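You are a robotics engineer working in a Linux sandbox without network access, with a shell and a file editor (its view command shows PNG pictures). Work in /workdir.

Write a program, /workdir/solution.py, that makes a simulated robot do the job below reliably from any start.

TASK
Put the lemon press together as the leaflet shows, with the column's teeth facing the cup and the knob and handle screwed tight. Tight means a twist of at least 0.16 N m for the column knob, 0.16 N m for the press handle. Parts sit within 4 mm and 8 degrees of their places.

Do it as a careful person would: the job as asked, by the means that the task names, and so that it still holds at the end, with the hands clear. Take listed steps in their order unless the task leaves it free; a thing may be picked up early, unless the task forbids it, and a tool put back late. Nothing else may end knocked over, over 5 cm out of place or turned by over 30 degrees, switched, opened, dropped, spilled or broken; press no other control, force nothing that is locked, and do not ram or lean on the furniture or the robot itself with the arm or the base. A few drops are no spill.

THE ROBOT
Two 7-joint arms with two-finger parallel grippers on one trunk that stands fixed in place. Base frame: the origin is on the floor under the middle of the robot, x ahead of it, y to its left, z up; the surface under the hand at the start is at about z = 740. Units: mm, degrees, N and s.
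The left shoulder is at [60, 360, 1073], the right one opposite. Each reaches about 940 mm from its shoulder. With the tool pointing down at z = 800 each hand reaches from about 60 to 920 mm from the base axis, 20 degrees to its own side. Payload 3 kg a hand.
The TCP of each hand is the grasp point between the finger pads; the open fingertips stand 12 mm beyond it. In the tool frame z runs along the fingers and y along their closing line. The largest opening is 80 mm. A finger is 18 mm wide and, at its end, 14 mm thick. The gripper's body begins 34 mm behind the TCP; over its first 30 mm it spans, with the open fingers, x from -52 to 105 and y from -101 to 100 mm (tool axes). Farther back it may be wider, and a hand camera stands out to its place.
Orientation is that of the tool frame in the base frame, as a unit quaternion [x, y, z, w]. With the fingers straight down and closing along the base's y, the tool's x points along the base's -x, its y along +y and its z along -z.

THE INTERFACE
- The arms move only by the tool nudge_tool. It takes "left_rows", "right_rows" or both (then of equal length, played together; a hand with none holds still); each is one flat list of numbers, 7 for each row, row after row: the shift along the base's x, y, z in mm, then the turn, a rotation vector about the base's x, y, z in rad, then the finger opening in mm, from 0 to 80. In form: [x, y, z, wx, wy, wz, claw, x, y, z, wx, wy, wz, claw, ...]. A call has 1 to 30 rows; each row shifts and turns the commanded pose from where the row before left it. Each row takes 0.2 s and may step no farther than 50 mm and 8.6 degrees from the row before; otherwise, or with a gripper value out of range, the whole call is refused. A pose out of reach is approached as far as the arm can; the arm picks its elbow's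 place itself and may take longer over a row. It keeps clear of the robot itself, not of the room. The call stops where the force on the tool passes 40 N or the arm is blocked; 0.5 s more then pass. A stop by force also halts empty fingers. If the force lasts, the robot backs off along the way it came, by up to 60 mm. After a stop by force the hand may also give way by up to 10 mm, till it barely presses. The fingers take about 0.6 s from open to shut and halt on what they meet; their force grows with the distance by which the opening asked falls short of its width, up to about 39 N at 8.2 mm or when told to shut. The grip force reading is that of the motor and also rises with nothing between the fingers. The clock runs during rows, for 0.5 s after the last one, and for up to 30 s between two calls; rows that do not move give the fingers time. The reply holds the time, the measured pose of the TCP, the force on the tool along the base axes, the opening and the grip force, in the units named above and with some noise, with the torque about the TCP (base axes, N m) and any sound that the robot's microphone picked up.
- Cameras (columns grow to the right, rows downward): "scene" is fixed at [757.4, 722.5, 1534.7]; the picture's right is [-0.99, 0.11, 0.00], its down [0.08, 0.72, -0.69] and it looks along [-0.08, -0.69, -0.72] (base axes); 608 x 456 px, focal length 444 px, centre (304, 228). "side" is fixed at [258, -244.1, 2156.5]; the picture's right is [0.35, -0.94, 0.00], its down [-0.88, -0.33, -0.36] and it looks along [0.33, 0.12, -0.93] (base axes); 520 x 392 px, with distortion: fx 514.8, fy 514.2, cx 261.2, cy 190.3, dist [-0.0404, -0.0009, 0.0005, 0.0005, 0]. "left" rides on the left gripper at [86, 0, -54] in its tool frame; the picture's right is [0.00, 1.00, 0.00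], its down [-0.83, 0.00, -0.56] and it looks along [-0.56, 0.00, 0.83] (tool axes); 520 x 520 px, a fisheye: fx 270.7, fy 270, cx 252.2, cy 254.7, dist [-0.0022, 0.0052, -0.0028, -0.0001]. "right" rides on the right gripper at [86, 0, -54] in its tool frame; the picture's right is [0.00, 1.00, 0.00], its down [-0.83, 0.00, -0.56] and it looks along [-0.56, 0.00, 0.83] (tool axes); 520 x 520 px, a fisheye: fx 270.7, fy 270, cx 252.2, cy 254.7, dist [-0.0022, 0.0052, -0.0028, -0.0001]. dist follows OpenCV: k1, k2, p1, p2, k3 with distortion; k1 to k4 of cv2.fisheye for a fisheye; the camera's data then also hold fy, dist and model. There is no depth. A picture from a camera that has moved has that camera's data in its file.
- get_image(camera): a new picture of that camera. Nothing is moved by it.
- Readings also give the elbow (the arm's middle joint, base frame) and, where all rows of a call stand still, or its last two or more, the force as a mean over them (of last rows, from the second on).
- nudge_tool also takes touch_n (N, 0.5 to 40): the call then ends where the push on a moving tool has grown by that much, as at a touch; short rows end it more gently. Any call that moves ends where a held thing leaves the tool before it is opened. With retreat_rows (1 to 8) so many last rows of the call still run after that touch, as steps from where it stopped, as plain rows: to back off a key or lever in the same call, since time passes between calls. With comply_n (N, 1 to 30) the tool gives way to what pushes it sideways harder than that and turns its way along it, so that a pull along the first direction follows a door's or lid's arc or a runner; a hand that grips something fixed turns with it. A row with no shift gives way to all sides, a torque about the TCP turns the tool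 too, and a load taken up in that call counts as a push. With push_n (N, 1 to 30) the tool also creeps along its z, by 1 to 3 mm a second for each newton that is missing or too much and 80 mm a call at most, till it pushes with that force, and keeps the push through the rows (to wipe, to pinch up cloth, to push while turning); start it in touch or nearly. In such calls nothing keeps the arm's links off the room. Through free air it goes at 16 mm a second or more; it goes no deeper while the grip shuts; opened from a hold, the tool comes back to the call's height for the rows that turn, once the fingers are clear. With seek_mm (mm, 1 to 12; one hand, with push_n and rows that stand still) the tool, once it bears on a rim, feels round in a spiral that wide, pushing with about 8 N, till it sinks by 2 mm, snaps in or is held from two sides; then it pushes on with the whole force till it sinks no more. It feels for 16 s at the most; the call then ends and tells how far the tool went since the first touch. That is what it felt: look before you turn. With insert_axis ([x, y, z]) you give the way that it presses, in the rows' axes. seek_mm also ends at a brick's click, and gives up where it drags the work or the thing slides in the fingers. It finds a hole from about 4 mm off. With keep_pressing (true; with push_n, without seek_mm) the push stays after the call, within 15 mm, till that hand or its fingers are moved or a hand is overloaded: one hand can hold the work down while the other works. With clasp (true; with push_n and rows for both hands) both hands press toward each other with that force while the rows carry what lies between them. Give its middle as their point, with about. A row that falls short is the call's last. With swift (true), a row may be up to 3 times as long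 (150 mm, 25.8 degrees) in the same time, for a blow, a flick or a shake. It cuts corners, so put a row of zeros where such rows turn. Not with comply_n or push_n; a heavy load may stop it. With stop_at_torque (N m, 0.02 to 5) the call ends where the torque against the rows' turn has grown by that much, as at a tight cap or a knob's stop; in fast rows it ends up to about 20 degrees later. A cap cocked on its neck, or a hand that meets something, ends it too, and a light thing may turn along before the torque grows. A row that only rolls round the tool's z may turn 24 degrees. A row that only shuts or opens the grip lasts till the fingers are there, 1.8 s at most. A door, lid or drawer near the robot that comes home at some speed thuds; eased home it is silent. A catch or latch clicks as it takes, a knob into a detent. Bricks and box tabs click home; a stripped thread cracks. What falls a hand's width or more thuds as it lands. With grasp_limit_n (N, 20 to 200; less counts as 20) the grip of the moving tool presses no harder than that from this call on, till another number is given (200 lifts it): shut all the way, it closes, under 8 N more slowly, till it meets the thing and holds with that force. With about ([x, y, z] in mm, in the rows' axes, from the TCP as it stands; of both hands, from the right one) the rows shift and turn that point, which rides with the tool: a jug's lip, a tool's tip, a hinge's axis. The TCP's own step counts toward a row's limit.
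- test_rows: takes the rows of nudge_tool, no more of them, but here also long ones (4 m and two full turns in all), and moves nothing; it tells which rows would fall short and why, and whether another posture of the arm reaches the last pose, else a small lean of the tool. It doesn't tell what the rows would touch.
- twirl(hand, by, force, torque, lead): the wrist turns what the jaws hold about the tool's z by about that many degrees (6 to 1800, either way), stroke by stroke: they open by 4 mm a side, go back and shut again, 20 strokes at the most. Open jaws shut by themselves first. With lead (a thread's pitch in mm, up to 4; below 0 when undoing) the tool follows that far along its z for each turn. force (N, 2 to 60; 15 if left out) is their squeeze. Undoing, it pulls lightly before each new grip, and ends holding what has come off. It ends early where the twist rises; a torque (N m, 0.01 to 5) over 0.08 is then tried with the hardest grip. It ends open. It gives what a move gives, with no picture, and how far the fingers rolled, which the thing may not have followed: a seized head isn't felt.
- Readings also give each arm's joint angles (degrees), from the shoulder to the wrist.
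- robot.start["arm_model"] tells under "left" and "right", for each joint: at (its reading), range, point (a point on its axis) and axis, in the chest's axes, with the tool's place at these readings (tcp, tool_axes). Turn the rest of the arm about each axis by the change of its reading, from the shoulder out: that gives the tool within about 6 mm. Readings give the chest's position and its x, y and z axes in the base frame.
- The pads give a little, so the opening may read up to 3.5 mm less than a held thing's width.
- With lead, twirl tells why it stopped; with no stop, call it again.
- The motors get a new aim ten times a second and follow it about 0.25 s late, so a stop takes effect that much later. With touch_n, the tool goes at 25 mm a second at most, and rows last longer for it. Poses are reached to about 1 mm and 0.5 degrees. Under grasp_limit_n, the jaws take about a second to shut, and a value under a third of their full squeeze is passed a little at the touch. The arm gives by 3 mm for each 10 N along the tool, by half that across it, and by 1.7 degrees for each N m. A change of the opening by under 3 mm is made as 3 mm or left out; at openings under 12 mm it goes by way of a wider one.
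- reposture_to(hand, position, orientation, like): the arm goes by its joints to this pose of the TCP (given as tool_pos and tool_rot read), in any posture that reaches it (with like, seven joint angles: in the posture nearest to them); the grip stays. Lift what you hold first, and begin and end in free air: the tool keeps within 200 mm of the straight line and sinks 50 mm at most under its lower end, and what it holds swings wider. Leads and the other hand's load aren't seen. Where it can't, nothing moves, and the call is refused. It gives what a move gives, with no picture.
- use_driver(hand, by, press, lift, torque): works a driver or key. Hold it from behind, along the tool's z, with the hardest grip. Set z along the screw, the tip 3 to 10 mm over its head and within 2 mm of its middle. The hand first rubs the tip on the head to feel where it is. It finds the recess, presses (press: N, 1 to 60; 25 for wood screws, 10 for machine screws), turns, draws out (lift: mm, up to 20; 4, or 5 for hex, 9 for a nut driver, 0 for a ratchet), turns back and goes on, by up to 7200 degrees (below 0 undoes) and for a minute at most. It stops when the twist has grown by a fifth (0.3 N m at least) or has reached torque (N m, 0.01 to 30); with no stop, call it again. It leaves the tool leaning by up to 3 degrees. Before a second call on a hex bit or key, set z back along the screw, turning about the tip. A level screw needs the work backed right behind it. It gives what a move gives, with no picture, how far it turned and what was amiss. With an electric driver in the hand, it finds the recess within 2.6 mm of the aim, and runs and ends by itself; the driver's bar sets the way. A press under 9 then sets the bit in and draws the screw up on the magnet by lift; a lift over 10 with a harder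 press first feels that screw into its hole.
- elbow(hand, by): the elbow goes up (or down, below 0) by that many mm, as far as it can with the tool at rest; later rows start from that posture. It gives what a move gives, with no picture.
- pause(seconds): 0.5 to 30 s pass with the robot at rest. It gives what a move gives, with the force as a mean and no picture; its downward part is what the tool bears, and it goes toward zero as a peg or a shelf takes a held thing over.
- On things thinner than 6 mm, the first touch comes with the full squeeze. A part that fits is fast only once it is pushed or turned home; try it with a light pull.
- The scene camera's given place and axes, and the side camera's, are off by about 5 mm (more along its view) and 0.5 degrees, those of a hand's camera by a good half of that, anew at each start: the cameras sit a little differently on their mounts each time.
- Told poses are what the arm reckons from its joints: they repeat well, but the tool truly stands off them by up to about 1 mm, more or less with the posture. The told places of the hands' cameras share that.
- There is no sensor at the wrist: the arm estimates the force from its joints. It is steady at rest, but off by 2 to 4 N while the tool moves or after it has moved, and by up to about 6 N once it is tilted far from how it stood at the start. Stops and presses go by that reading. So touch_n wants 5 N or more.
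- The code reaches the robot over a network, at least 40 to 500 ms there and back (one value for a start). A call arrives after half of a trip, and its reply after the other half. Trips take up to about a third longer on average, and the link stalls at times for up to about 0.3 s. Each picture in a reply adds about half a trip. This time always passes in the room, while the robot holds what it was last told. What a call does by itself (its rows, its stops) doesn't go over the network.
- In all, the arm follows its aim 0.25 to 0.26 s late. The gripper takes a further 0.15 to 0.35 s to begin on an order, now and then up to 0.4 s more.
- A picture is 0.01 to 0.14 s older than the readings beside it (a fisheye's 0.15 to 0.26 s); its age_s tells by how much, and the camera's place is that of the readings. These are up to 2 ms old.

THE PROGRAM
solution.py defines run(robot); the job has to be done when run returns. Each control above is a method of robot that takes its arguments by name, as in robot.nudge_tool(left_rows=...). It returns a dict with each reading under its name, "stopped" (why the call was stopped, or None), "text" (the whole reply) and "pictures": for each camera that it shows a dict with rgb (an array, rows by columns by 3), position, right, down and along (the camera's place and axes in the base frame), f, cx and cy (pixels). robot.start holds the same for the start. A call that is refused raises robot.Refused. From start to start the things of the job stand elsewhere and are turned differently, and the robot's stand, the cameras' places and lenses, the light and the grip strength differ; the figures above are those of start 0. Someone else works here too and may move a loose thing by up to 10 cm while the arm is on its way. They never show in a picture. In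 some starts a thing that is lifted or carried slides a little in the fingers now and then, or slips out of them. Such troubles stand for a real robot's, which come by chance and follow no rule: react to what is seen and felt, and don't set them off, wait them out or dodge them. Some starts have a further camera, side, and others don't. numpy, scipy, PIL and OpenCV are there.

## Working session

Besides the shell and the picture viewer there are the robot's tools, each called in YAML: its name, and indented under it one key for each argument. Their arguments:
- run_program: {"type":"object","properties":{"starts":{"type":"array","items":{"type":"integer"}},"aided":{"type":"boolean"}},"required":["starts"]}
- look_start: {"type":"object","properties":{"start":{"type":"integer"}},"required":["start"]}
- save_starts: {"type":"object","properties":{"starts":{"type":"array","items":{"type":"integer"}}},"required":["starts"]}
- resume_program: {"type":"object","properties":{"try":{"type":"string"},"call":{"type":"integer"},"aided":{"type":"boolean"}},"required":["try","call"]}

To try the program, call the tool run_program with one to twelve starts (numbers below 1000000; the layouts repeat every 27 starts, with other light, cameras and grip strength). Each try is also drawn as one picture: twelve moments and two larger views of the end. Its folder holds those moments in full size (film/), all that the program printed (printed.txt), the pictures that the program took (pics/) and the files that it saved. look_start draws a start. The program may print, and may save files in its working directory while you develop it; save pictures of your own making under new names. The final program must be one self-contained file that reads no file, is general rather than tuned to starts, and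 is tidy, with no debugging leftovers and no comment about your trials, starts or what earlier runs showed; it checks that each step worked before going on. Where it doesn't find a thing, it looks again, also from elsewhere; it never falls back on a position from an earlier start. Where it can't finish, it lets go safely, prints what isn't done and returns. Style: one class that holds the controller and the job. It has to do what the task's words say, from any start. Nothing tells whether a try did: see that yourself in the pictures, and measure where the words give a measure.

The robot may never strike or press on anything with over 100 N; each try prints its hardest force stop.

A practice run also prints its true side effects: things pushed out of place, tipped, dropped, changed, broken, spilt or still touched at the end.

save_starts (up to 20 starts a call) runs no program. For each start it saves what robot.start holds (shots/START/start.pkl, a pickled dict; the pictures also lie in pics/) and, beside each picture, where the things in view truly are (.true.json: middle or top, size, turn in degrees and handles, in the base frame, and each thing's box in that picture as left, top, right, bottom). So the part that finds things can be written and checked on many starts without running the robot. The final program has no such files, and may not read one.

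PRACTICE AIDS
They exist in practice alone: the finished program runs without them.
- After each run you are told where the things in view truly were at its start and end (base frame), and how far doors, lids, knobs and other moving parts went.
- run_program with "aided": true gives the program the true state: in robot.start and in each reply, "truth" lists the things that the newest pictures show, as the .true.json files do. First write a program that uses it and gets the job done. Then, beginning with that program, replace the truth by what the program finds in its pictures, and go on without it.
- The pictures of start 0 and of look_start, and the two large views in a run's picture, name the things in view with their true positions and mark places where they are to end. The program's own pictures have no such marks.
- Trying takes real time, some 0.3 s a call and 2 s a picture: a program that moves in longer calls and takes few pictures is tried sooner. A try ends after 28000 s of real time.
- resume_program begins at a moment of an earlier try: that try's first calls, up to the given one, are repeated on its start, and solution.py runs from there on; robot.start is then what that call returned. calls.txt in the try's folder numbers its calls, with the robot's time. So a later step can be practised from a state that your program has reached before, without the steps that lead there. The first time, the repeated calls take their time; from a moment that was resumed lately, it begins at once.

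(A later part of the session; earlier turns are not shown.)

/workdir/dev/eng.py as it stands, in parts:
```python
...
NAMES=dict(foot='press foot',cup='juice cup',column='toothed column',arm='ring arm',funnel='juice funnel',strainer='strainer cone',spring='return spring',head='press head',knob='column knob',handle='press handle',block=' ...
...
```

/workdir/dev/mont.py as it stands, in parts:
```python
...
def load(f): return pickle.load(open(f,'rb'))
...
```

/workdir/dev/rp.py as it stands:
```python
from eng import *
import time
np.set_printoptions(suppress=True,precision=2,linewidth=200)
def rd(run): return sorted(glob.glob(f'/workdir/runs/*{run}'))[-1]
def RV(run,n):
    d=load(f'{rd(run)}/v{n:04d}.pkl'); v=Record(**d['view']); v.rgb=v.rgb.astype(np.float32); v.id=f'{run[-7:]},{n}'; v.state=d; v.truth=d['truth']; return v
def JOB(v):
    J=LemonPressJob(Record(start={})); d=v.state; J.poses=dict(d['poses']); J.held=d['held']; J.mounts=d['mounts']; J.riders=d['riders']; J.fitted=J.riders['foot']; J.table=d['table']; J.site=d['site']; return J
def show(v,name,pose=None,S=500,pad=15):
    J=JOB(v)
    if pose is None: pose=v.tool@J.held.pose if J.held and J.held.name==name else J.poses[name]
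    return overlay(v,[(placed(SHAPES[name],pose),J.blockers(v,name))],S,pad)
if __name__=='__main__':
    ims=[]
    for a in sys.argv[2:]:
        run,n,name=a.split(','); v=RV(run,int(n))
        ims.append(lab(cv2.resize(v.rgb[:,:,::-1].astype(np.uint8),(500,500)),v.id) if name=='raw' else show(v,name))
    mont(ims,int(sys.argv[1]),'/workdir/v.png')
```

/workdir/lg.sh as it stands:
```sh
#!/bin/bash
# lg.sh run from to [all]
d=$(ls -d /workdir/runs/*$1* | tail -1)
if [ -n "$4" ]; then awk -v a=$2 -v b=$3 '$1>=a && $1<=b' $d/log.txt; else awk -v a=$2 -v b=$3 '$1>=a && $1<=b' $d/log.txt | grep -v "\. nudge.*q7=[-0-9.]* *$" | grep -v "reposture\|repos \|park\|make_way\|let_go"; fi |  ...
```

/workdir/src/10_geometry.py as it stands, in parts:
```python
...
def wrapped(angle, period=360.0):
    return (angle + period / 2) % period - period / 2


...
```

```bash
cd /workdir; W=170 ./lg.sh 036_start31 476 504 all; echo; W=170 ./lg.sh 036_start31 1030 1047 all
```

```text
 476 904.0 . nudge r (698.4,23.8,962.5 y-13.0 t5.5) g30.4/0 F[-1.4, -2.4, 0.4] T[0.09, -0.2, -0.15] q7=36.1 
 477 905.4 . nudge r (698.4,23.8,962.5 y-13.0 t5.5) g41.2/0 F[-1.4, -2.1, 0.0] T[0.11, -0.23, -0.15] q7=36.1 
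 478 911.2 . nudge r (698.7,24.2,961.5 y165.5 t5.4) g41.2/0 F[-0.8, -1.7, 0.8] T[0.32, -0.13, 0.08] q7=-130.8 
 479 912.6 . nudge r (698.5,24.2,961.6 y165.5 t5.4) g29.2/26 F[-1.9, -2.3, 0.1] T[0.44, -0.31, 0.03] q7=-130.8 
 480 914.7 . nudge r (697.9,25.3,962.1 y136.0 t5.1) g28.8/26 F[-4.4, -0.6, 1.2] T[0.18, -0.2, 0.38] q7=-103.0 
 481 916.7 . nudge r (698.7,24.6,962.2 y105.9 t5.4) g29.4/26 F[0.8, 0.4, 2.1] T[0.22, 0.03, 0.22] q7=-75.5 
 482 918.8 . nudge r (699.5,24.1,962.2 y75.7 t5.1) g28.8/26 F[1.5, -0.2, 1.1] T[0.19, 0.05, 0.2] q7=-47.2 
 483 920.8 . nudge r (699.2,23.6,962.1 y45.8 t5.3) g28.6/25 F[1.2, -1.8, 1.6] T[0.13, -0.13, 0.21] q7=-19.0 
 484 922.9 . nudge r (698.7,22.9,961.8 y15.9 t5.4) g29.2/26 F[-0.9, -4.8, 1.3] T[0.06, -0.24, 0.09] q7=9.4 
 485 924.9 . nudge r (696.9,23.8,961.3 y-13.9 t5.1) g28.8/26 F[-2.4, -4.8, 1.0] T[0.16, -0.25, 0.17] q7=37.5 
 486 926.3 . nudge r (697.1,23.7,961.3 y-12.6 t5.2) g28.8/27 F[-2.9, -2.5, 1.6] T[-0.13, 0.02, -0.06] q7=36.3 
 486 926.3 stroke true [701.0, 23.0, 952.0] y-116.0 t0
 487 927.3 . nudge r (697.1,23.7,961.3 y-12.6 t5.3) g28.8/26 F[-3.4, -2.6, 1.5] T[-0.13, 0.02, -0.06] q7=36.2 
 488 929.3 . nudge r (698.3,24.1,962.4 y-12.3 t5.7) g30.2/1 F[-1.8, -2.4, 1.8] T[0.29, -0.27, -0.05] q7=35.7 
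 489 930.6 . nudge r (698.3,24.1,962.3 y-12.2 t5.7) g41.2/0 F[-1.8, -2.1, 1.2] T[0.29, -0.28, -0.06] q7=35.7 
 490 936.4 . nudge r (698.2,23.8,961.8 y165.6 t5.8) g41.2/0 F[-1.8, -3.1, -0.1] T[0.42, -0.19, 0.18] q7=-131.3 
 491 937.8 . nudge r (698.3,23.7,962.0 y165.6 t5.8) g29.2/27 F[-1.7, -3.2, 0.2] T[0.41, -0.14, 0.16] q7=-131.2 
 492 939.8 . nudge r (697.5,25.2,962.3 y135.9 t5.7) g28.8/26 F[-1.9, 1.3, 2.6] T[0.01, -0.15, 0.09] q7=-103.2 
 493 941.9 . nudge r (699.0,24.5,962.5 y105.7 t5.8) g29.4/26 F[2.2, 0.5, 2.3] T[0.41, -0.05, 0.12] q7=-75.1 
 494 943.8 . nudge r (699.1,23.9,962.2 y75.7 t5.8) g28.8/26 F[3.8, -0.6, 1.7] T[0.39, 0.27, 0.22] q7=-46.9 
 495 945.8 . nudge r (699.2,23.1,962.0 y45.8 t5.4) g28.8/26 F[1.6, -3.1, 1.7] T[0.18, -0.16, 0.03] q7=-19.3 
 496 947.9 . nudge r (698.7,22.7,961.8 y15.6 t5.4) g29.2/26 F[1.0, -4.7, 2.8] T[0.24, -0.04, 0.26] q7=9.3 
 497 949.9 . nudge r (697.6,23.7,961.1 y-13.9 t5.4) g29.0/26 F[-4.4, -3.5, -0.2] T[0.18, -0.42, 0.35] q7=37.3 
 498 951.3 . nudge r (697.8,23.9,961.1 y-12.8 t5.4) g29.0/26 F[-4.2, -3.3, 0.2] T[-0.01, -0.11, 0.09] q7=36.0 
 498 951.3 stroke true [701.0, 23.0, 952.0] y-116.0 t0
 498 951.3 < screw_down = None 
 498 951.3 > let_go 
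 499 952.2 . nudge r (697.8,23.9,961.1 y-12.6 t5.4) g29.0/26 F[-4.2, -3.2, 0.0] T[-0.04, -0.13, 0.12] q7=36.0 
 500 952.2 JOLT@500[ 4. 16. 0.]
 500 954.0 . nudge r (698.4,24.0,961.7 y-12.6 t5.9) g30.4/1 F[-3.3, -2.2, 0.1] T[0.21, -0.29, -0.07] q7=35.8 
 501 955.1 . nudge r (698.4,24.0,961.8 y-12.6 t5.9) g38.2/0 F[-2.6, -1.4, 0.2] T[0.21, -0.29, -0.07] q7=35.8 
 502 957.2 . nudge r (697.7,24.0,1007.2 y-12.6 t5.9) g38.2/0 F[-1.8, -1.6, 1.2] T[0.19, -0.28, -0.15] q7=36.7 
 502 957.2 < let_go = None 
 503 958.5 . nudge r (687.1,-24.5,1002.7 y-12.5 t6.0) g38.2/0 F[-1.8, -1.4, 1.6] T[0.25, -0.12, 0.01] q7=32.4 

1030 2137.7 . nudge l (698.7,20.6,962.2 y-161.8 t2.2) g28.8/26 F[0.9, 0.5, -0.9] T[-0.16, -0.13, 0.0] q7=-122.8 
1031 2139.5 . nudge l (698.5,20.6,962.2 y-161.8 t2.1) g30.0/1 F[-0.9, 0.6, -1.4] T[-0.03, -0.1, -0.06] q7=-122.8 
1032 2140.7 . nudge l (698.6,20.7,962.0 y-161.8 t2.1) g42.0/0 F[-0.3, 0.0, -1.6] T[-0.03, -0.1, -0.06] q7=-122.8 
1033 2146.3 . nudge l (697.9,21.9,962.7 y17.6 t1.6) g42.0/0 F[1.2, -0.9, -0.5] T[0.0, 0.29, -0.07] q7=45.6 
1034 2148.2 . nudge l (698.2,21.9,962.7 y17.5 t1.6) g29.0/26 F[2.7, -1.1, -0.5] T[-0.06, 0.32, -0.06] q7=45.5 
1035 2150.2 . nudge l (697.7,22.3,962.4 y-12.2 t1.6) g29.2/26 F[0.6, 1.7, -1.1] T[-0.14, 0.14, 0.34] q7=17.8 
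1036 2152.2 . nudge l (698.0,23.5,962.1 y-42.1 t2.0) g28.8/26 F[1.8, 4.0, -0.5] T[-0.17, 0.18, 0.32] q7=-10.3 
1037 2154.2 . nudge l (698.4,22.7,962.4 y-72.2 t1.8) g28.8/26 F[4.3, 0.9, -0.8] T[0.0, 0.0, 0.09] q7=-38.6 
1038 2156.2 . nudge l (699.3,24.1,962.1 y-102.4 t2.1) g29.2/26 F[4.3, 2.0, -0.6] T[-0.07, 0.04, 0.17] q7=-66.9 
1039 2158.3 . nudge l (698.0,20.8,962.0 y-132.4 t1.8) g28.6/26 F[4.0, -1.6, -0.6] T[-0.14, 0.18, 0.38] q7=-95.0 
1040 2160.3 . nudge l (696.2,20.8,961.6 y-162.6 t2.0) g28.8/26 F[-0.2, -2.1, -0.9] T[-0.2, 0.36, 0.05] q7=-123.3 
1041 2161.6 . nudge l (696.9,21.5,961.7 y-161.0 t1.6) g28.8/26 F[-1.2, -1.0, -0.9] T[-0.25, 0.25, -0.01] q7=-122.0 
1041 2161.6 stroke true [701.0, 24.0, 952.0] y76.0 t0
1042 2162.6 . nudge l (697.0,21.5,961.7 y-161.1 t1.6) g28.8/26 F[-0.8, -1.3, -1.0] T[-0.28, 0.24, -0.02] q7=-122.1 
1043 2162.6 JOLT@1043[-22. 68. 44.]
1043 2164.4 . nudge l (697.6,21.9,962.7 y-160.7 t2.1) g30.0/0 F[1.0, -0.8, -1.1] T[-0.1, 0.18, -0.06] q7=-121.6 
1044 2164.4 JOLT@1044[ 0. 3. -22.]
1044 2165.8 . nudge l (697.6,22.0,962.6 y-160.7 t2.1) g42.0/0 F[0.6, 0.0, -1.5] T[-0.08, 0.18, -0.06] q7=-121.6 
1045 2171.4 . nudge l (697.5,22.1,962.6 y16.8 t2.4) g42.0/0 F[0.5, -0.4, -1.3] T[-0.01, 0.19, 0.01] q7=45.6 
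1046 2173.5 . nudge l (697.6,22.1,962.7 y16.7 t2.4) g28.8/26 F[1.0, -1.0, -1.2] T[0.02, 0.18, 0.04] q7=45.6 
1047 2175.4 . nudge l (697.5,22.2,962.3 y-13.0 t2.3) g29.2/26 F[0.4, -0.4, -0.7] T[-0.21, 0.19, 0.07] q7=17.5 
```

```bash
cd /workdir; W=170 ./lg.sh 036_start27 520 535 all; echo;  W=170 ./lg.sh 036_start38 302 311 all; echo; W=170 ./lg.sh 036_start31 1383 1393 all
```

```text
 520 1037.0 . repos r (419.7,-339.5,1089.9 y0.0 t0.2) g80.0/0 F[-0.6, 0.6, 1.8] T[-0.16, 0.03, 0.01] q7=3.2 {'position': [420.0, -340.0, 1090.0], 'orientation': [0, 1, 0,
 520 1037.0 < park = None 
 520 1037.0 fit m0.61 s0.42 d[-2.2 -0.3 0.2] r[-0. -0. -0.1]
 520 1037.0 locate leaflet [v510 v518 v508 v516] [2 0.30 0.01 2] 6 = 0.61 (975.8,-304.8,740.2 y-88.2 t0.0) ERR(0.6,-0.8,0.2 y-0) truetilt 0 z740.0
 520 1037.0 fit m0.64 s0.40 d[-0. 0.7 0.1] r[-0. -0. -0.7]
 520 1037.0 locate foot [v514 v518 v516 v512] [2 0.30 0.01 2] 6 = 0.64 (704.3,-65.6,739.8 y-60.6 t0.2) ERR(0.1,-0.6,-0.4 y-1) truetilt 0 z740.0
 520 1037.0 fit m0.79 s0.98 d[-0.5 -0.1 0. ] r[ 0. -0. 0.1]
 520 1037.0 locate block [v500 v502 v514 v512] [2 0.30 0.01 2] 6 = 0.79 (905.5,98.9,740.2 y-115.1 t0.0) ERR(-0.5,-1.1,0.2 y-0) truetilt 0 z740.0
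 520 1037.0 find_on_press knob [v514 v518 v516 v512] = m0.83 s0.28(704.0,-65.6,941.2 y-60.2 t0.3) 
 520 1037.0 locate knob [v512 v514 v518 v502] [2 0.30 0.01 2] 4 = 0.57 (703.8,-65.6,941.2 y-60.2 t0.3) ERR(0.8,-0.7,-0.9 y-133) truetilt 1 z942.0
 520 1037.0 search knob arr [v496 v498 v500 v502 v506 v508 v510 v512] = None (703.8,-65.6,941.2 y-60.2 t0.3) ERR(0.8,-0.7,-0.9 y-133) truetilt 1 z942.0
 520 1037.0 > take_stock [v514 v518 v516 v512]
 520 1037.0 find_on_press funnel [v514 v518 v516 v512] = m0.72 s0.29(643.9,-100.1,810.8 y-58.7 t1.9) 
 520 1037.0 find_on_press strainer [v514 v518 v516 v512] = m0.65 s0.38(642.9,-102.4,850.2 y-58.7 t2.1) cpu4
 520 1037.0 < take_stock = None cup column arm spring head funnel strainer cpu5
 520 1037.0 < survey = None cpu12
 520 1037.0 hindrances knob = [] 
 521 1037.0 feasible [<knob right cost 1.4 goal(704.6,-65.6,949.4 y-60.2 t0.4) hold(0.0,0.0,16.0 y180.0 t0.0)> = <knob right cost 1.4 goal(704.6,-65.6,949.4 y-60.2 t0.4) 
 521 1037.0 next_plan = <knob right cost 1.4 goal(704.6,-65.6,949.4 y-60.2 t0.4) hold(0.0,0.0,16.0 y180.0 t0.0)> 
 521 1037.0 > carry_out <knob right cost 1.4 goal(704.6,-65.6,949.4 y-60.2 t0.4) hold(0.0,0.0,16.0 y180.0 t0.0)>
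 521 1037.0 > grasp <knob right cost 1.4 goal(704.6,-65.6,949.4 y-60.2 t0.4) hold(0.0,0.0,16.0 y180.0 t0.0)>
 522 1050.8 . nudge r (704.2,-66.2,1012.1 y119.9 t0.4) g52.0/0 F[-0.3, -0.1, 1.1] T[-0.15, -0.05, 0.0] q7=-92.7 
 523 1050.8 > watch v523
 523 1050.8 fit m0.81 s0.26 d[-1.6 0.8 0. ] r[-0. 0. 0.4]
 523 1050.8 fit m0.80 s0.98 d[-2.3 -0.6 0.2] r[0. 0. 0.]
 523 1050.8 < watch = None 
 524 1050.8 fit m0.79 s0.98 d[-2.4 -0.6 0.1] r[-0. 0. 0.]
 524 1050.8 locate knob [v524] [4 0.30 0.30 3] 20 = 0.79 (702.1,-63.8,941.4 y-60.2 t0.3) ERR(-0.9,1.1,-0.7 y-133) truetilt 1 z942.0
 525 1053.6 . nudge r (702.1,-64.0,988.1 y119.8 t0.3) g52.0/0 F[-0.5, -1.0, 2.0] T[0.02, -0.01, 0.02] q7=-92.4 
 526 1054.9 . nudge r (702.2,-63.9,986.9 y119.8 t0.3) g52.0/0 F[-0.3, -1.0, 2.1] T[0.01, -0.05, 0.06] q7=-92.4 
 527 1057.1 . nudge r (702.2,-63.8,958.0 y119.8 t0.3) g52.0/0 F[-0.6, -0.1, 2.6] T[-0.04, -0.02, 0.07] q7=-92.1 {'touch_n': 8} 
 528 1058.4 . nudge r (702.1,-63.7,957.2 y119.8 t0.3) g52.0/0 F[-0.8, -0.4, 2.5] T[-0.04, 0.06, -0.03] q7=-92.1 
 529 1060.4 . nudge r (702.1,-63.7,957.2 y119.8 t0.3) g29.2/43 F[-0.8, -0.6, 2.5] T[-0.03, 0.09, -0.05] q7=-92.1 
 529 1060.4 < grasp = None 
 529 1060.4 > lift <knob right cost 1.4 goal(704.6,-65.6,949.4 y-60.2 t0.4) hold(0.0,0.0,16.0 y180.0 t0.0)>
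 529 1060.4 > unscrew knob right
 530 1122.2 . twirl r (702.6,-65.4,959.2 y-129.4 t1.2) g45.3/0 F[-0.2, -0.3, 0.4] T[-0.1, 0.03, 0.03] q7=-191.9 {'by': -900, 'force': 60, 'lead': -1.25} TXT clock: 1122.2
 531 1187.5 . twirl r (701.8,-64.2,961.8 y-129.1 t1.0) g45.1/0 F[0.0, 0.7, 1.7] T[-0.12, 0.12, 0.07] q7=-191.4 {'by': -900, 'force': 60, 'lead': -1.25} TXT clock: 1187.5
 532 1187.5 JOLT@532[-1. 23. 0.]
 532 1253.9 . twirl r (702.4,-65.3,964.6 y-129.1 t0.6) g45.1/0 F[-1.0, 0.8, 1.2] T[-0.16, 0.01, -0.05] q7=-191.2 {'by': -900, 'force': 60, 'lead': -1.25} TXT clock: 1253.
 533 1272.7 . twirl r (702.6,-65.3,970.5 y-128.9 t0.5) g29.0/42 F[-0.6, -0.1, -0.5] T[-0.02, -0.02, -0.07] q7=-191.5 {'by': -900, 'force': 60, 'lead': -1.25} STOP it has 
 534 1274.5 . pause r (702.6,-65.3,970.4 y-128.9 t0.5) g29.0/43 F[-0.6, -0.1, -0.5] T[-0.03, -0.03, -0.08] q7=-191.5 {'seconds': 1} 
 534 1274.5 < unscrew = None 
 535 1276.4 . nudge r (701.9,-65.1,992.2 y-128.9 t0.3) g29.0/43 F[-0.6, 0.4, 0.8] T[-0.17, 0.02, 0.0] q7=-192.0 

 303 533.0 . nudge l (722.4,-23.1,1000.4 y-54.0 t12.7) g34.3/44 F[-1.1, 0.9, 0.7] T[-0.07, 0.02, -0.08] q7=-16.0 
 304 533.0 fit m0.49 s0.64 d[0.2 0.3 0.1] r[ 0.3 -0.1 -0.1]
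 304 533.0 fit m0.66 s0.67 d[0.6 0. 4.8] r[-0.4 -2.2 0.4]
 304 533.0 locate_held [v300 v302 v304] = None inhand [ 6. 0.5 35.8] world(723.7,-24.6,964.2 y-69.6 t2.4) ERR(1.2,-0.1,0.9 y-62) truetilt 1 z964.0
 304 533.0 fit m0.68 s0.40 d[-0. -0.6 -0.1] r[ 0.3 0. -0.5]
 304 533.0 locate column [v300 v302 v304] [1.50 0.80 0.70 1.20] = 0.68 (722.6,-23.3,752.3 y-159.7 t0.4) ERR(0.2,0.4,0.2 y0) truetilt 1 z752.0
 305 535.0 . nudge l (721.8,-21.9,998.0 y-54.0 t10.8) g34.3/44 F[-0.4, 1.6, 0.0] T[-0.13, 0.03, -0.08] q7=-15.8 
 306 540.2 . nudge l (722.1,-22.6,919.9 y-54.0 t11.2) g34.3/44 F[-0.4, 0.8, 1.3] T[-0.04, -0.01, 0.0] q7=-15.3 {'touch_n': 7} STOP row 22 (left hand): TOUCH
 307 542.0 . pause l (722.1,-22.6,919.9 y-54.0 t11.2) g34.3/44 F[-0.6, 0.8, 1.0] T[-0.04, -0.02, -0.01] q7=-15.3 {'seconds': 1} 
 307 542.0 < lower = (722.0,-22.5,862.3 y-69.7 t0.4) 
 307 542.0 > let_go 
 308 543.5 . nudge l (722.1,-22.6,919.9 y-54.0 t11.2) g34.5/23 F[-0.9, 0.7, 0.9] T[-0.03, -0.01, 0.01] q7=-15.3 
 309 543.5 JOLT@309[ 0. 14. 0.]
 309 545.2 . nudge l (722.2,-22.6,920.0 y-54.0 t11.2) g35.5/0 F[-1.0, 0.6, 0.9] T[-0.01, 0.01, 0.01] q7=-15.3 
 310 546.6 . nudge l (722.2,-22.6,920.0 y-54.0 t11.2) g44.5/0 F[-0.9, 0.7, 0.9] T[-0.02, 0.01, 0.01] q7=-15.3 
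 311 548.6 . nudge l (722.0,-22.4,965.3 y-54.0 t11.2) g44.5/0 F[-1.6, 1.0, 0.0] T[-0.03, 0.04, -0.18] q7=-15.9 
 311 548.6 < let_go = None 

1383 2981.4 . nudge l (698.4,23.5,966.6 y-11.9 t3.4) g29.0/26 F[0.6, -0.4, -0.1] T[0.03, 0.07, -0.02] q7=12.5 
1384 2983.5 . nudge l (698.5,23.6,966.5 y-42.1 t3.5) g29.0/25 F[0.2, 0.0, -2.2] T[-0.3, 0.13, -0.04] q7=-15.9 
1385 2985.5 . nudge l (698.4,23.3,966.5 y-72.1 t3.9) g29.0/25 F[3.0, -2.1, -1.1] T[-0.21, 0.26, 0.27] q7=-44.3 
1386 2987.5 . nudge l (698.7,23.5,966.0 y-102.2 t3.6) g28.8/26 F[0.6, -1.1, -0.1] T[-0.09, 0.03, -0.06] q7=-72.2 
1387 2989.5 . nudge l (699.0,23.9,965.8 y-131.8 t3.6) g28.8/26 F[1.6, -2.0, -1.4] T[0.07, 0.28, 0.08] q7=-99.9 
1388 2991.5 . nudge l (699.0,23.9,965.5 y-162.0 t3.5) g28.8/25 F[4.4, -1.2, -0.6] T[0.0, 0.28, 0.05] q7=-128.2 
1389 2992.9 . nudge l (699.0,24.0,965.5 y-160.3 t3.7) g28.8/26 F[5.2, -0.9, -0.9] T[0.06, 0.28, -0.06] q7=-126.6 
1389 2992.9 stroke true [699.0, 24.0, 956.0] y-58.0 t1
1390 2994.4 . nudge l (699.1,23.9,965.5 y-160.3 t3.7) g28.8/26 F[1.5, -0.5, -0.9] T[-0.07, 0.23, 0.0] q7=-126.6 
1391 2994.4 JOLT@1391[ -4. -11. 0.]
1391 2996.1 . nudge l (699.1,23.7,966.3 y-160.3 t3.6) g30.0/1 F[1.0, -1.0, -1.1] T[-0.23, 0.16, -0.03] q7=-126.5 
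1392 2997.5 . nudge l (699.1,24.1,966.0 y-160.3 t3.6) g41.2/0 F[0.4, 0.5, -1.5] T[-0.22, 0.16, -0.04] q7=-126.5 
1393 3003.3 . nudge l (697.9,23.6,966.3 y18.1 t3.1) g41.2/0 F[-0.7, 0.3, -1.3] T[-0.29, -0.02, -0.05] q7=41.8 
```

```bash
cd /workdir; ls runs | tr '\n' ' '; ls runs/036_start31 | grep -v pkl; cat > dev/t19.py <<'E'
from rp import *
for d in sorted(glob.glob('/workdir/runs/*')):
    fs=sorted(glob.glob(d+'/v*.pkl'))
    if len(fs)<40: continue
    out=[];last=None
    for f in fs:
        try: T=load(f)['truth']
        except Exception as e: out=['err',str(e)[:40]]; break
        if not all(NAMES[n] in T for n in('strainer','funnel','foot','head')): continue
        s,u,o,h=(T[NAMES[n]] for n in('strainer','funnel','foot','head'))
        if s['centre'][2]<850 or s['centre'][2]>885 or u['centre'][2]<830: last=None; continue
        now=np.array([wrapped(u['yaw']-o['yaw']),s['yaw'],s['tilt'],s['centre'][2]])
        if last is not None and abs(wrapped(now-last)).max()>2: out.append(f"{f[-8:-4]}:{wrapped(now-last).astype(int)}")
        last=now
    print(d[14:],len(fs),'knobz',T.get(NAMES['knob'],{}).get('centre',[0]*3)[2],*out[:8])
E
cd dev; python3 t19.py 2>&1 | tail -60
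```

```text
002_start1 004_start0 005_start0 006_start4 007_start14 008_start3 009_start3 010_start3 011_start3 012_start3 013_start3 014_start3 015_start0 015_start1 015_start10 015_start11 015_start2 015_start3 015_start4 015_start5 015_start6 015_start7 015_start8 015_start9 016_start12 016_start13 016_start14 016_start15 016_start16 016_start17 016_start18 016_start19 017_start20 017_start21 017_start22 017_start23 017_start24 017_start25 017_start26 018_start21 019_start27 019_start28 019_start30 019_start31 020_start27 020_start28 020_start30 020_start31 021_start29 021_start32 021_start33 021_start35 021_start36 021_start37 021_start38 021_start39 021_start40 021_start41 021_start42 021_start43 022_start33 023_start33 024_start40 025_start40 026_start40 027_start40 028_start40 029_start40 030_start40 031_start27 031_start31 031_start36 031_start38 032_start31 033_start31 034_start31 035_start31 036_start27 036_start31 036_start36 036_start38 calls.txt
film
film.png
log.txt
pics
printed.txt
solution.py
019_start27 70 knobz 750.0
019_start28 103 knobz 750.0
019_start30 133 knobz 750.0
019_start31 77 knobz 750.0
020_start27 83 knobz 952.0
020_start28 87 knobz 952.0
020_start30 85 knobz 952.0 0416:[ 0 15  0  0]
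020_start31 55 knobz 750.0
021_start32 82 knobz 952.0
021_start33 112 knobz 952.0 0268:[ 0 -5 33  7]
021_start35 76 knobz 952.0 0203:[1 3 0 0]
021_start36 54 knobz 750.0
021_start37 84 knobz 952.0
021_start38 70 knobz 750.0
021_start39 86 knobz 952.0 0408:[ 1 13  0  0]
021_start40 111 knobz 952.0 0383:[-2 67 36  7]
021_start41 99 knobz 952.0 0321:[  5 -24   0   0]
021_start42 81 knobz 952.0 0329:[-1 -3  0  0]
021_start43 91 knobz 952.0
031_start27 198 knobz 750.0
031_start31 115 knobz 952.0 0498:[23 14 19  6]
031_start36 86 knobz 750.0
031_start38 47 knobz 750.0
036_start27 135 knobz 952.0 0536:[-1 22  0  0]
036_start31 300 knobz 952.0 0504:[ 3 15  0 10] 0662:[  1 -20  63  -3] 1108:[-22  71  22   6] 1491:[ -4 -11   0   0] 1585:[ 3 14 -1  1] 1601:[  2 -13  13  15] 1603:[-15  17  18 -10]
036_start38 120 knobz 952.0 0314:[ 0 14  0  0]
```

```bash
cd /workdir; for a in "021_start33 255 268" "021_start40 366 383" "021_start35 190 203" "021_start41 305 321"; do echo == $a; W=150 ./lg.sh $a all | grep "nudge\|twirl\|> lower\|> grasp\|> lift" | cut -c1-150 | tail -12; done; cat dev/x*.py | head -120; python3 -c "
import pickle;d=pickle.load(open('shots/0/start.pkl','rb'));print([ (j['range']) for j in d['arm_model']['left']['joints']] if 'joints' in d['arm_model']['left'] else d['arm_model']['left'])"
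```

```text
== 021_start33 255 268
 256 434.4 . nudge l (735.4,45.8,1000.8 y-15.6 t0.3) g34.9/26 F[-1.3, -0.9, -0.5] T[0.01, -0.13, 0.05] q7=12.2 
 258 436.0 . nudge l (735.7,45.7,1003.8 y-15.6 t0.3) g34.9/26 F[0.0, -0.2, -2.4] T[0.01, 0.1, 0.04] q7=12.2 
 259 437.6 . nudge l (722.1,-2.7,1003.8 y-15.6 t0.3) g34.9/27 F[-0.4, 1.7, -1.2] T[-0.22, 0.04, 0.04] q7=16.0 
 261 439.4 . nudge l (720.8,0.0,994.5 y-15.6 t0.3) g34.9/27 F[0.1, -0.1, -0.5] T[-0.11, 0.05, 0.02] q7=16.0 
 262 440.6 . nudge l (720.5,-0.5,994.9 y-15.6 t0.9) g34.9/27 F[-0.3, 0.4, -0.7] T[-0.14, 0.05, -0.05] q7=15.8 
 263 445.4 . nudge l (720.5,-0.7,923.0 y-15.6 t1.4) g34.9/27 F[3.0, -2.1, 0.9] T[0.09, 0.06, 0.06] q7=16.1 {'touch_n': 7} 
 264 446.5 . nudge l (720.5,-0.6,922.0 y-15.6 t0.8) g44.0/0 F[0.7, -0.3, 0.3] T[0.01, 0.27, -0.02] q7=16.1 
 265 448.4 . nudge l (720.6,-0.5,967.2 y-15.6 t0.8) g44.0/0 F[-1.9, 0.2, -1.0] T[-0.06, -0.1, -0.03] q7=15.9 
 266 449.6 . nudge l (720.5,-0.4,981.1 y-15.6 t0.8) g44.0/0 F[-1.5, 0.3, -0.2] T[-0.16, -0.11, 0.0] q7=15.8 
 267 451.0 . nudge l (706.7,-48.6,980.2 y-15.6 t0.8) g44.0/0 F[-1.3, 0.5, 0.1] T[-0.06, -0.05, 0.08] q7=19.5 
== 021_start40 366 383
 367 737.5 . nudge r (700.0,22.3,960.8 y51.2 t2.5) g38.9/0 F[-1.9, 0.6, -1.9] T[-0.05, -0.13, -0.01] q7=-15.3 
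 368 738.7 . nudge r (699.8,22.4,960.9 y51.1 t2.5) g28.6/37 F[-2.4, 0.5, -1.8] T[-0.05, -0.15, -0.02] q7=-15.2 
 369 743.8 . nudge r (700.6,22.3,961.1 y11.6 t2.3) g28.9/37 F[0.8, 0.7, 0.9] T[0.04, 0.1, 0.29] q7=22.0 
 371 747.0 . nudge r (699.8,22.0,960.9 y11.1 t2.3) g38.9/0 F[-1.4, -0.1, 1.1] T[-0.11, -0.14, 0.17] q7=22.5 
 373 751.2 . nudge r (699.6,22.3,960.4 y51.2 t2.7) g38.9/0 F[-1.3, 1.1, -2.0] T[-0.13, -0.19, -0.13] q7=-15.3 
 374 752.4 . nudge r (699.4,22.5,960.5 y51.2 t2.7) g28.7/37 F[-2.2, 1.4, -1.8] T[-0.12, -0.23, -0.12] q7=-15.2 
 375 757.5 . nudge r (700.0,22.4,960.4 y11.6 t2.4) g29.1/37 F[0.5, -0.5, -1.3] T[0.15, 0.15, 0.12] q7=22.1 
 377 760.9 . nudge r (700.1,22.4,960.5 y11.5 t2.7) g39.0/0 F[0.7, 0.4, -1.7] T[0.02, 0.07, -0.05] q7=22.2 
 379 765.1 . nudge r (699.1,22.3,961.0 y51.2 t2.7) g39.0/0 F[-0.9, 2.6, 1.5] T[-0.2, -0.19, 0.01] q7=-15.1 
 380 766.4 . nudge r (699.0,22.4,961.0 y51.2 t2.7) g48.0/0 F[-1.1, 2.7, 1.5] T[-0.19, -0.22, 0.02] q7=-15.1 
 381 768.2 . nudge r (698.9,21.9,1005.3 y51.1 t2.7) g48.0/0 F[-1.7, 1.6, -0.7] T[-0.24, -0.27, 0.02] q7=-15.6 
 382 769.6 . nudge r (738.3,-8.9,1007.2 y51.1 t2.6) g48.0/0 F[-0.4, 2.1, -1.0] T[-0.25, -0.1, -0.05] q7=-19.7 
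== 021_start35 190 203
 191 302.6 . nudge l (729.4,-2.3,998.6 y-70.4 t10.0) g34.6/30 F[1.2, -0.5, 0.7] T[0.29, -0.21, -0.08] q7=-41.9 
 193 303.6 . nudge l (730.3,-3.1,1001.8 y-70.4 t10.0) g34.6/30 F[1.7, -0.9, -0.2] T[0.4, -0.27, -0.05] q7=-41.9 
 194 305.0 . nudge l (682.6,-19.8,1001.5 y-70.4 t10.0) g34.6/30 F[1.8, -1.8, 0.3] T[0.3, -0.07, -0.26] q7=-39.0 
 196 306.6 . nudge l (682.8,-17.9,994.4 y-69.6 t10.5) g34.6/30 F[2.1, -1.1, -0.1] T[0.12, -0.1, -0.11] q7=-38.4 
 197 307.5 . nudge l (682.9,-18.2,994.0 y-69.6 t10.1) g34.6/30 F[2.5, -0.8, 0.5] T[0.11, -0.08, -0.1] q7=-38.3 
 198 312.1 . nudge l (683.3,-18.9,921.3 y-69.6 t9.9) g34.6/30 F[0.3, -1.3, 0.2] T[-0.05, -0.26, -0.1] q7=-39.0 {'touch_n': 7} 
 199 313.4 . nudge l (683.3,-18.8,921.4 y-69.6 t9.9) g44.6/0 F[0.2, -0.8, 0.9] T[-0.04, -0.25, -0.11] q7=-39.0 
 200 315.2 . nudge l (683.4,-18.5,966.6 y-69.6 t9.9) g44.6/0 F[1.6, -0.6, -0.8] T[-0.02, -0.27, -0.12] q7=-38.9 
 201 316.2 . nudge l (683.0,-18.5,980.8 y-69.6 t9.9) g44.6/0 F[0.2, -0.2, -0.6] T[0.12, -0.42, -0.16] q7=-38.8 
 202 317.4 . nudge l (635.8,-36.1,980.2 y-69.6 t10.0) g44.6/0 F[1.9, 0.1, 0.2] T[0.17, -0.17, -0.28] q7=-35.4 
== 021_start41 305 321
 305 640.5 . nudge r (700.2,-2.0,959.5 y98.9 t2.5) g28.8/25 F[1.2, -1.1, -0.3] T[0.17, -0.09, 0.05] q7=-61.1 
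 306 645.5 . nudge r (700.5,-2.4,959.6 y58.8 t2.1) g29.0/25 F[2.2, -0.5, -0.5] T[0.21, 0.04, 0.07] q7=-23.8 
 308 648.9 . nudge r (700.4,-2.4,959.6 y58.8 t2.2) g39.1/0 F[1.3, -0.6, -0.6] T[0.18, -0.03, -0.04] q7=-23.7 
 310 653.1 . nudge r (699.8,-1.7,959.2 y98.8 t2.8) g39.1/0 F[0.8, 0.7, -0.1] T[0.1, 0.04, 0.01] q7=-60.9 
 311 654.3 . nudge r (699.9,-1.6,959.4 y98.8 t2.8) g28.8/25 F[1.2, 0.5, 0.3] T[0.11, -0.03, -0.01] q7=-60.9 
 312 659.4 . nudge r (700.2,-2.0,959.2 y59.1 t2.6) g29.0/25 F[0.2, 0.4, -0.3] T[0.17, -0.15, 0.2] q7=-23.8 
 314 662.5 . nudge r (700.1,-2.1,959.2 y59.1 t2.6) g39.1/0 F[-0.8, 0.2, -0.6] T[0.16, -0.24, 0.04] q7=-23.8 
 316 666.8 . nudge r (699.6,-1.5,959.2 y98.5 t3.0) g39.1/0 F[0.2, 0.8, -1.6] T[0.13, -0.17, -0.01] q7=-60.5 
 317 668.3 . nudge r (699.6,-1.4,959.2 y98.5 t3.0) g48.1/0 F[0.3, 0.8, -1.6] T[0.15, -0.15, -0.03] q7=-60.5 
 318 670.1 . nudge r (699.1,-1.6,1004.0 y98.5 t3.0) g48.1/0 F[0.3, -0.3, -2.0] T[0.12, -0.09, -0.16] q7=-61.3 
 319 671.1 . nudge r (699.0,-1.6,1006.4 y98.5 t3.0) g48.1/0 F[1.2, -0.4, -2.0] T[0.23, 0.01, -0.28] q7=-61.3 
 320 672.4 . nudge r (748.8,6.0,1006.6 y98.5 t3.0) g48.1/0 F[1.6, -0.1, -0.6] T[0.04, 0.04, -0.03] q7=-64.2 

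def run(robot):
    J=_S.job=LemonPressJob(_Robot(robot)); hand='right'; name='knob'; J.gaps[hand]=41.5
    last=[None]; out=[]; d=standing(0,0,0,-100)[:3,1]*-1; pre=[]
    def st(tag,pic=False):
        if pic: J.call('get_image',camera='scene')
        T=_S.truth; g=lambda k:T[_NAMES[k]]
        s=np.array([g('funnel')['yaw'],g('strainer')['yaw'],g('strainer')['tilt']])
        _log(tag+' '+' '.join(f"{k[:3]}{g(k)['centre']}y{g(k)['yaw']:.0f}t{g(k)['tilt']}" for k in('column','arm','funnel','strainer','head','knob')).replace('.0','').replace(', ',','))
        if last[0] is not None and abs(wrapped(s-last[0])).max()>3: out.append(f"{tag}:{wrapped(s-last[0])}")
        last[0]=s
    def F(): return np.array(J.readings[hand+'_wrist_force'])
    def release(tag):
        for g in (24,27,30,33,41.5):
            J.set_gap(hand,g); J.call('pause',seconds=0.5); st(f'{tag}open{g}')
    def back(tag):
        J.roll(hand, posture(hand, J.tool(hand)).roll - 60, 8); st(tag+'back')
    st('start',True); J.set_gap(hand,41.5); home=J.tool(hand)[:3,3]
    back('first')
    for k in range(10):
        J.set_gap(hand,0); st(f'{k}shut')
        t=J.roll(hand,120,4,PITCH); st(f'{k}roll {t:.2f}')
        J.roll(hand,-2,2); st(f'{k}relax')
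        release(f'{k}'); J.roll(hand,-30,8); st(f'{k}turn')
        J.set_gap(hand,0); st(f'{k}shut2')
        J.roll(hand,-88,6,PITCH); st(f'{k}undo')
        release(f'{k}u'); back(f'{k}u')
    print(out,' '.join(pre))
import numpy as np, pickle, math, time, os
from scipy.spatial.transform import Rotation as Rot
DOWN=np.diag([-1.,1,-1])
def Rz(d): return Rot.from_euler('z',d,degrees=True).as_matrix()
def Ry(d): return Rot.from_euler('y',d,degrees=True).as_matrix()
def Rx(d): return Rot.from_euler('x',d,degrees=True).as_matrix()
CAM=np.array([86.,0,-54])
class X:
    def __init__(s,robot):
        s.r=robot; s.last=dict(robot.start); s.gap={h:min(80,s.last[h+'_finger_gap']) for h in('left','right')}
        s.n=0; s.truth={}; s.upd(robot.start)
    def upd(s,r):
        s.last.update(r)
        for t in r.get('truth',[]) or []:
            if isinstance(t,dict): s.truth[t['name']]=t
        return r
    def pose(s,h): return np.array(s.last[h+'_tool_pos'],float),Rot.from_quat(s.last[h+'_tool_rot']).as_matrix()
    def st(s,h,tag=''):
        p,R=s.pose(h); l=s.last
        e=Rot.from_matrix(R@DOWN.T).as_euler('xyz',degrees=True)
        print(f"{tag} t={l['clock']} {h} p={p} rpy={e.round(1)} F={l[h+'_wrist_force']} T={l[h+'_torque']} gap={l[h+'_finger_gap']} gf={l[h+'_grip_force']} q={l[h+'_joint angles']} stop={l['stopped']}")
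    def rows(s,h,rows,**k):
        return s.upd(s.r.nudge_tool(**{h+'_rows':[float(v) for r in rows for v in r]},**k))
    def go(s,h,p=None,R=None,gap=None,step=40,astep=8,**k):
        p0,R0=s.pose(h)
        p=p0 if p is None else np.array(p,float); R=R0 if R is None else R
        if gap is not None: s.gap[h]=gap
        w=Rot.from_matrix(R@R0.T).as_rotvec(); d=p-p0
        n=max(1,math.ceil(np.linalg.norm(d)/step),math.ceil(np.degrees(np.linalg.norm(w))/astep))
        rows=[[*(d/n),*(w/n),s.gap[h]]]*n
        while rows:
            r=s.rows(h,rows[:30],**k); rows=rows[30:]
            if r['stopped']: break
        return r
    def by(s,h,d,**k):
        return s.go(h,s.pose(h)[0]+np.array(d,float),**k)
    def grip(s,h,g,**k):
        s.gap[h]=g
        return s.rows(h,[[0]*6+[g]],**k)
    def pic(s,cam,name=None):
        r=s.upd(s.r.get_image(camera=cam)); p=dict(r['pictures'][cam])
        if cam in('left','right'): p['tool']=s.pose(cam); p['gap']=s.last[cam+'_finger_gap']; p['q']=s.last[cam+'_joint angles']
        p['truth']=r.get('truth'); p['cam']=cam
        pickle.dump(p,open(f'{s.n:03d}_{name or cam}.pkl','wb')); s.n+=1
        return p
    def look(s,h,c,R,name=None):
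        s.go(h,np.array(c,float)-R@CAM,R); s.st(h,name or ''); return s.pic(h,name)
{'at': [5.09, 2.4, -0.21, 121.64, -0.03, 55.93, 4.88], 'range': [[-164.0, 164.0], [-99.0, 99.0], [-164.0, 164.0], [6.0, 174.0], [-164.0, 164.0], [-33.0, 179.0], [-209.0, 119.0]], 'point': [[60.0, 360.0, 0.0], [60.0, 360.0, 0.0], [73.2, 358.8, 315.7], [155.3, 351.8, 312.3], [518.4, 320.8, 165.7], [518.4, 320.8, 165.7], [606.1, 313.4, 58.7]], 'axis': [[0.0, 0.0, -1.0], [0.0888, 0.9961, 0.0], [-0.0418, 0.0037, -0.9991], [0.0851, 0.9964, 0.0002], [-0.8256, 0.0704, 0.5598], [0.0854, 0.9963, 0.0006], [-0.0005, -0.0006, 1.0]], 'slides': [False, False, False, False, False, False, False], 'tcp': [606.2, 313.4, -41.3], 'tool_axes': [[-1.0, 0.0003, -0.0005], [0.0003, 1.0, 0.0006], [0.0005, 0.0006, -1.0]]}
```

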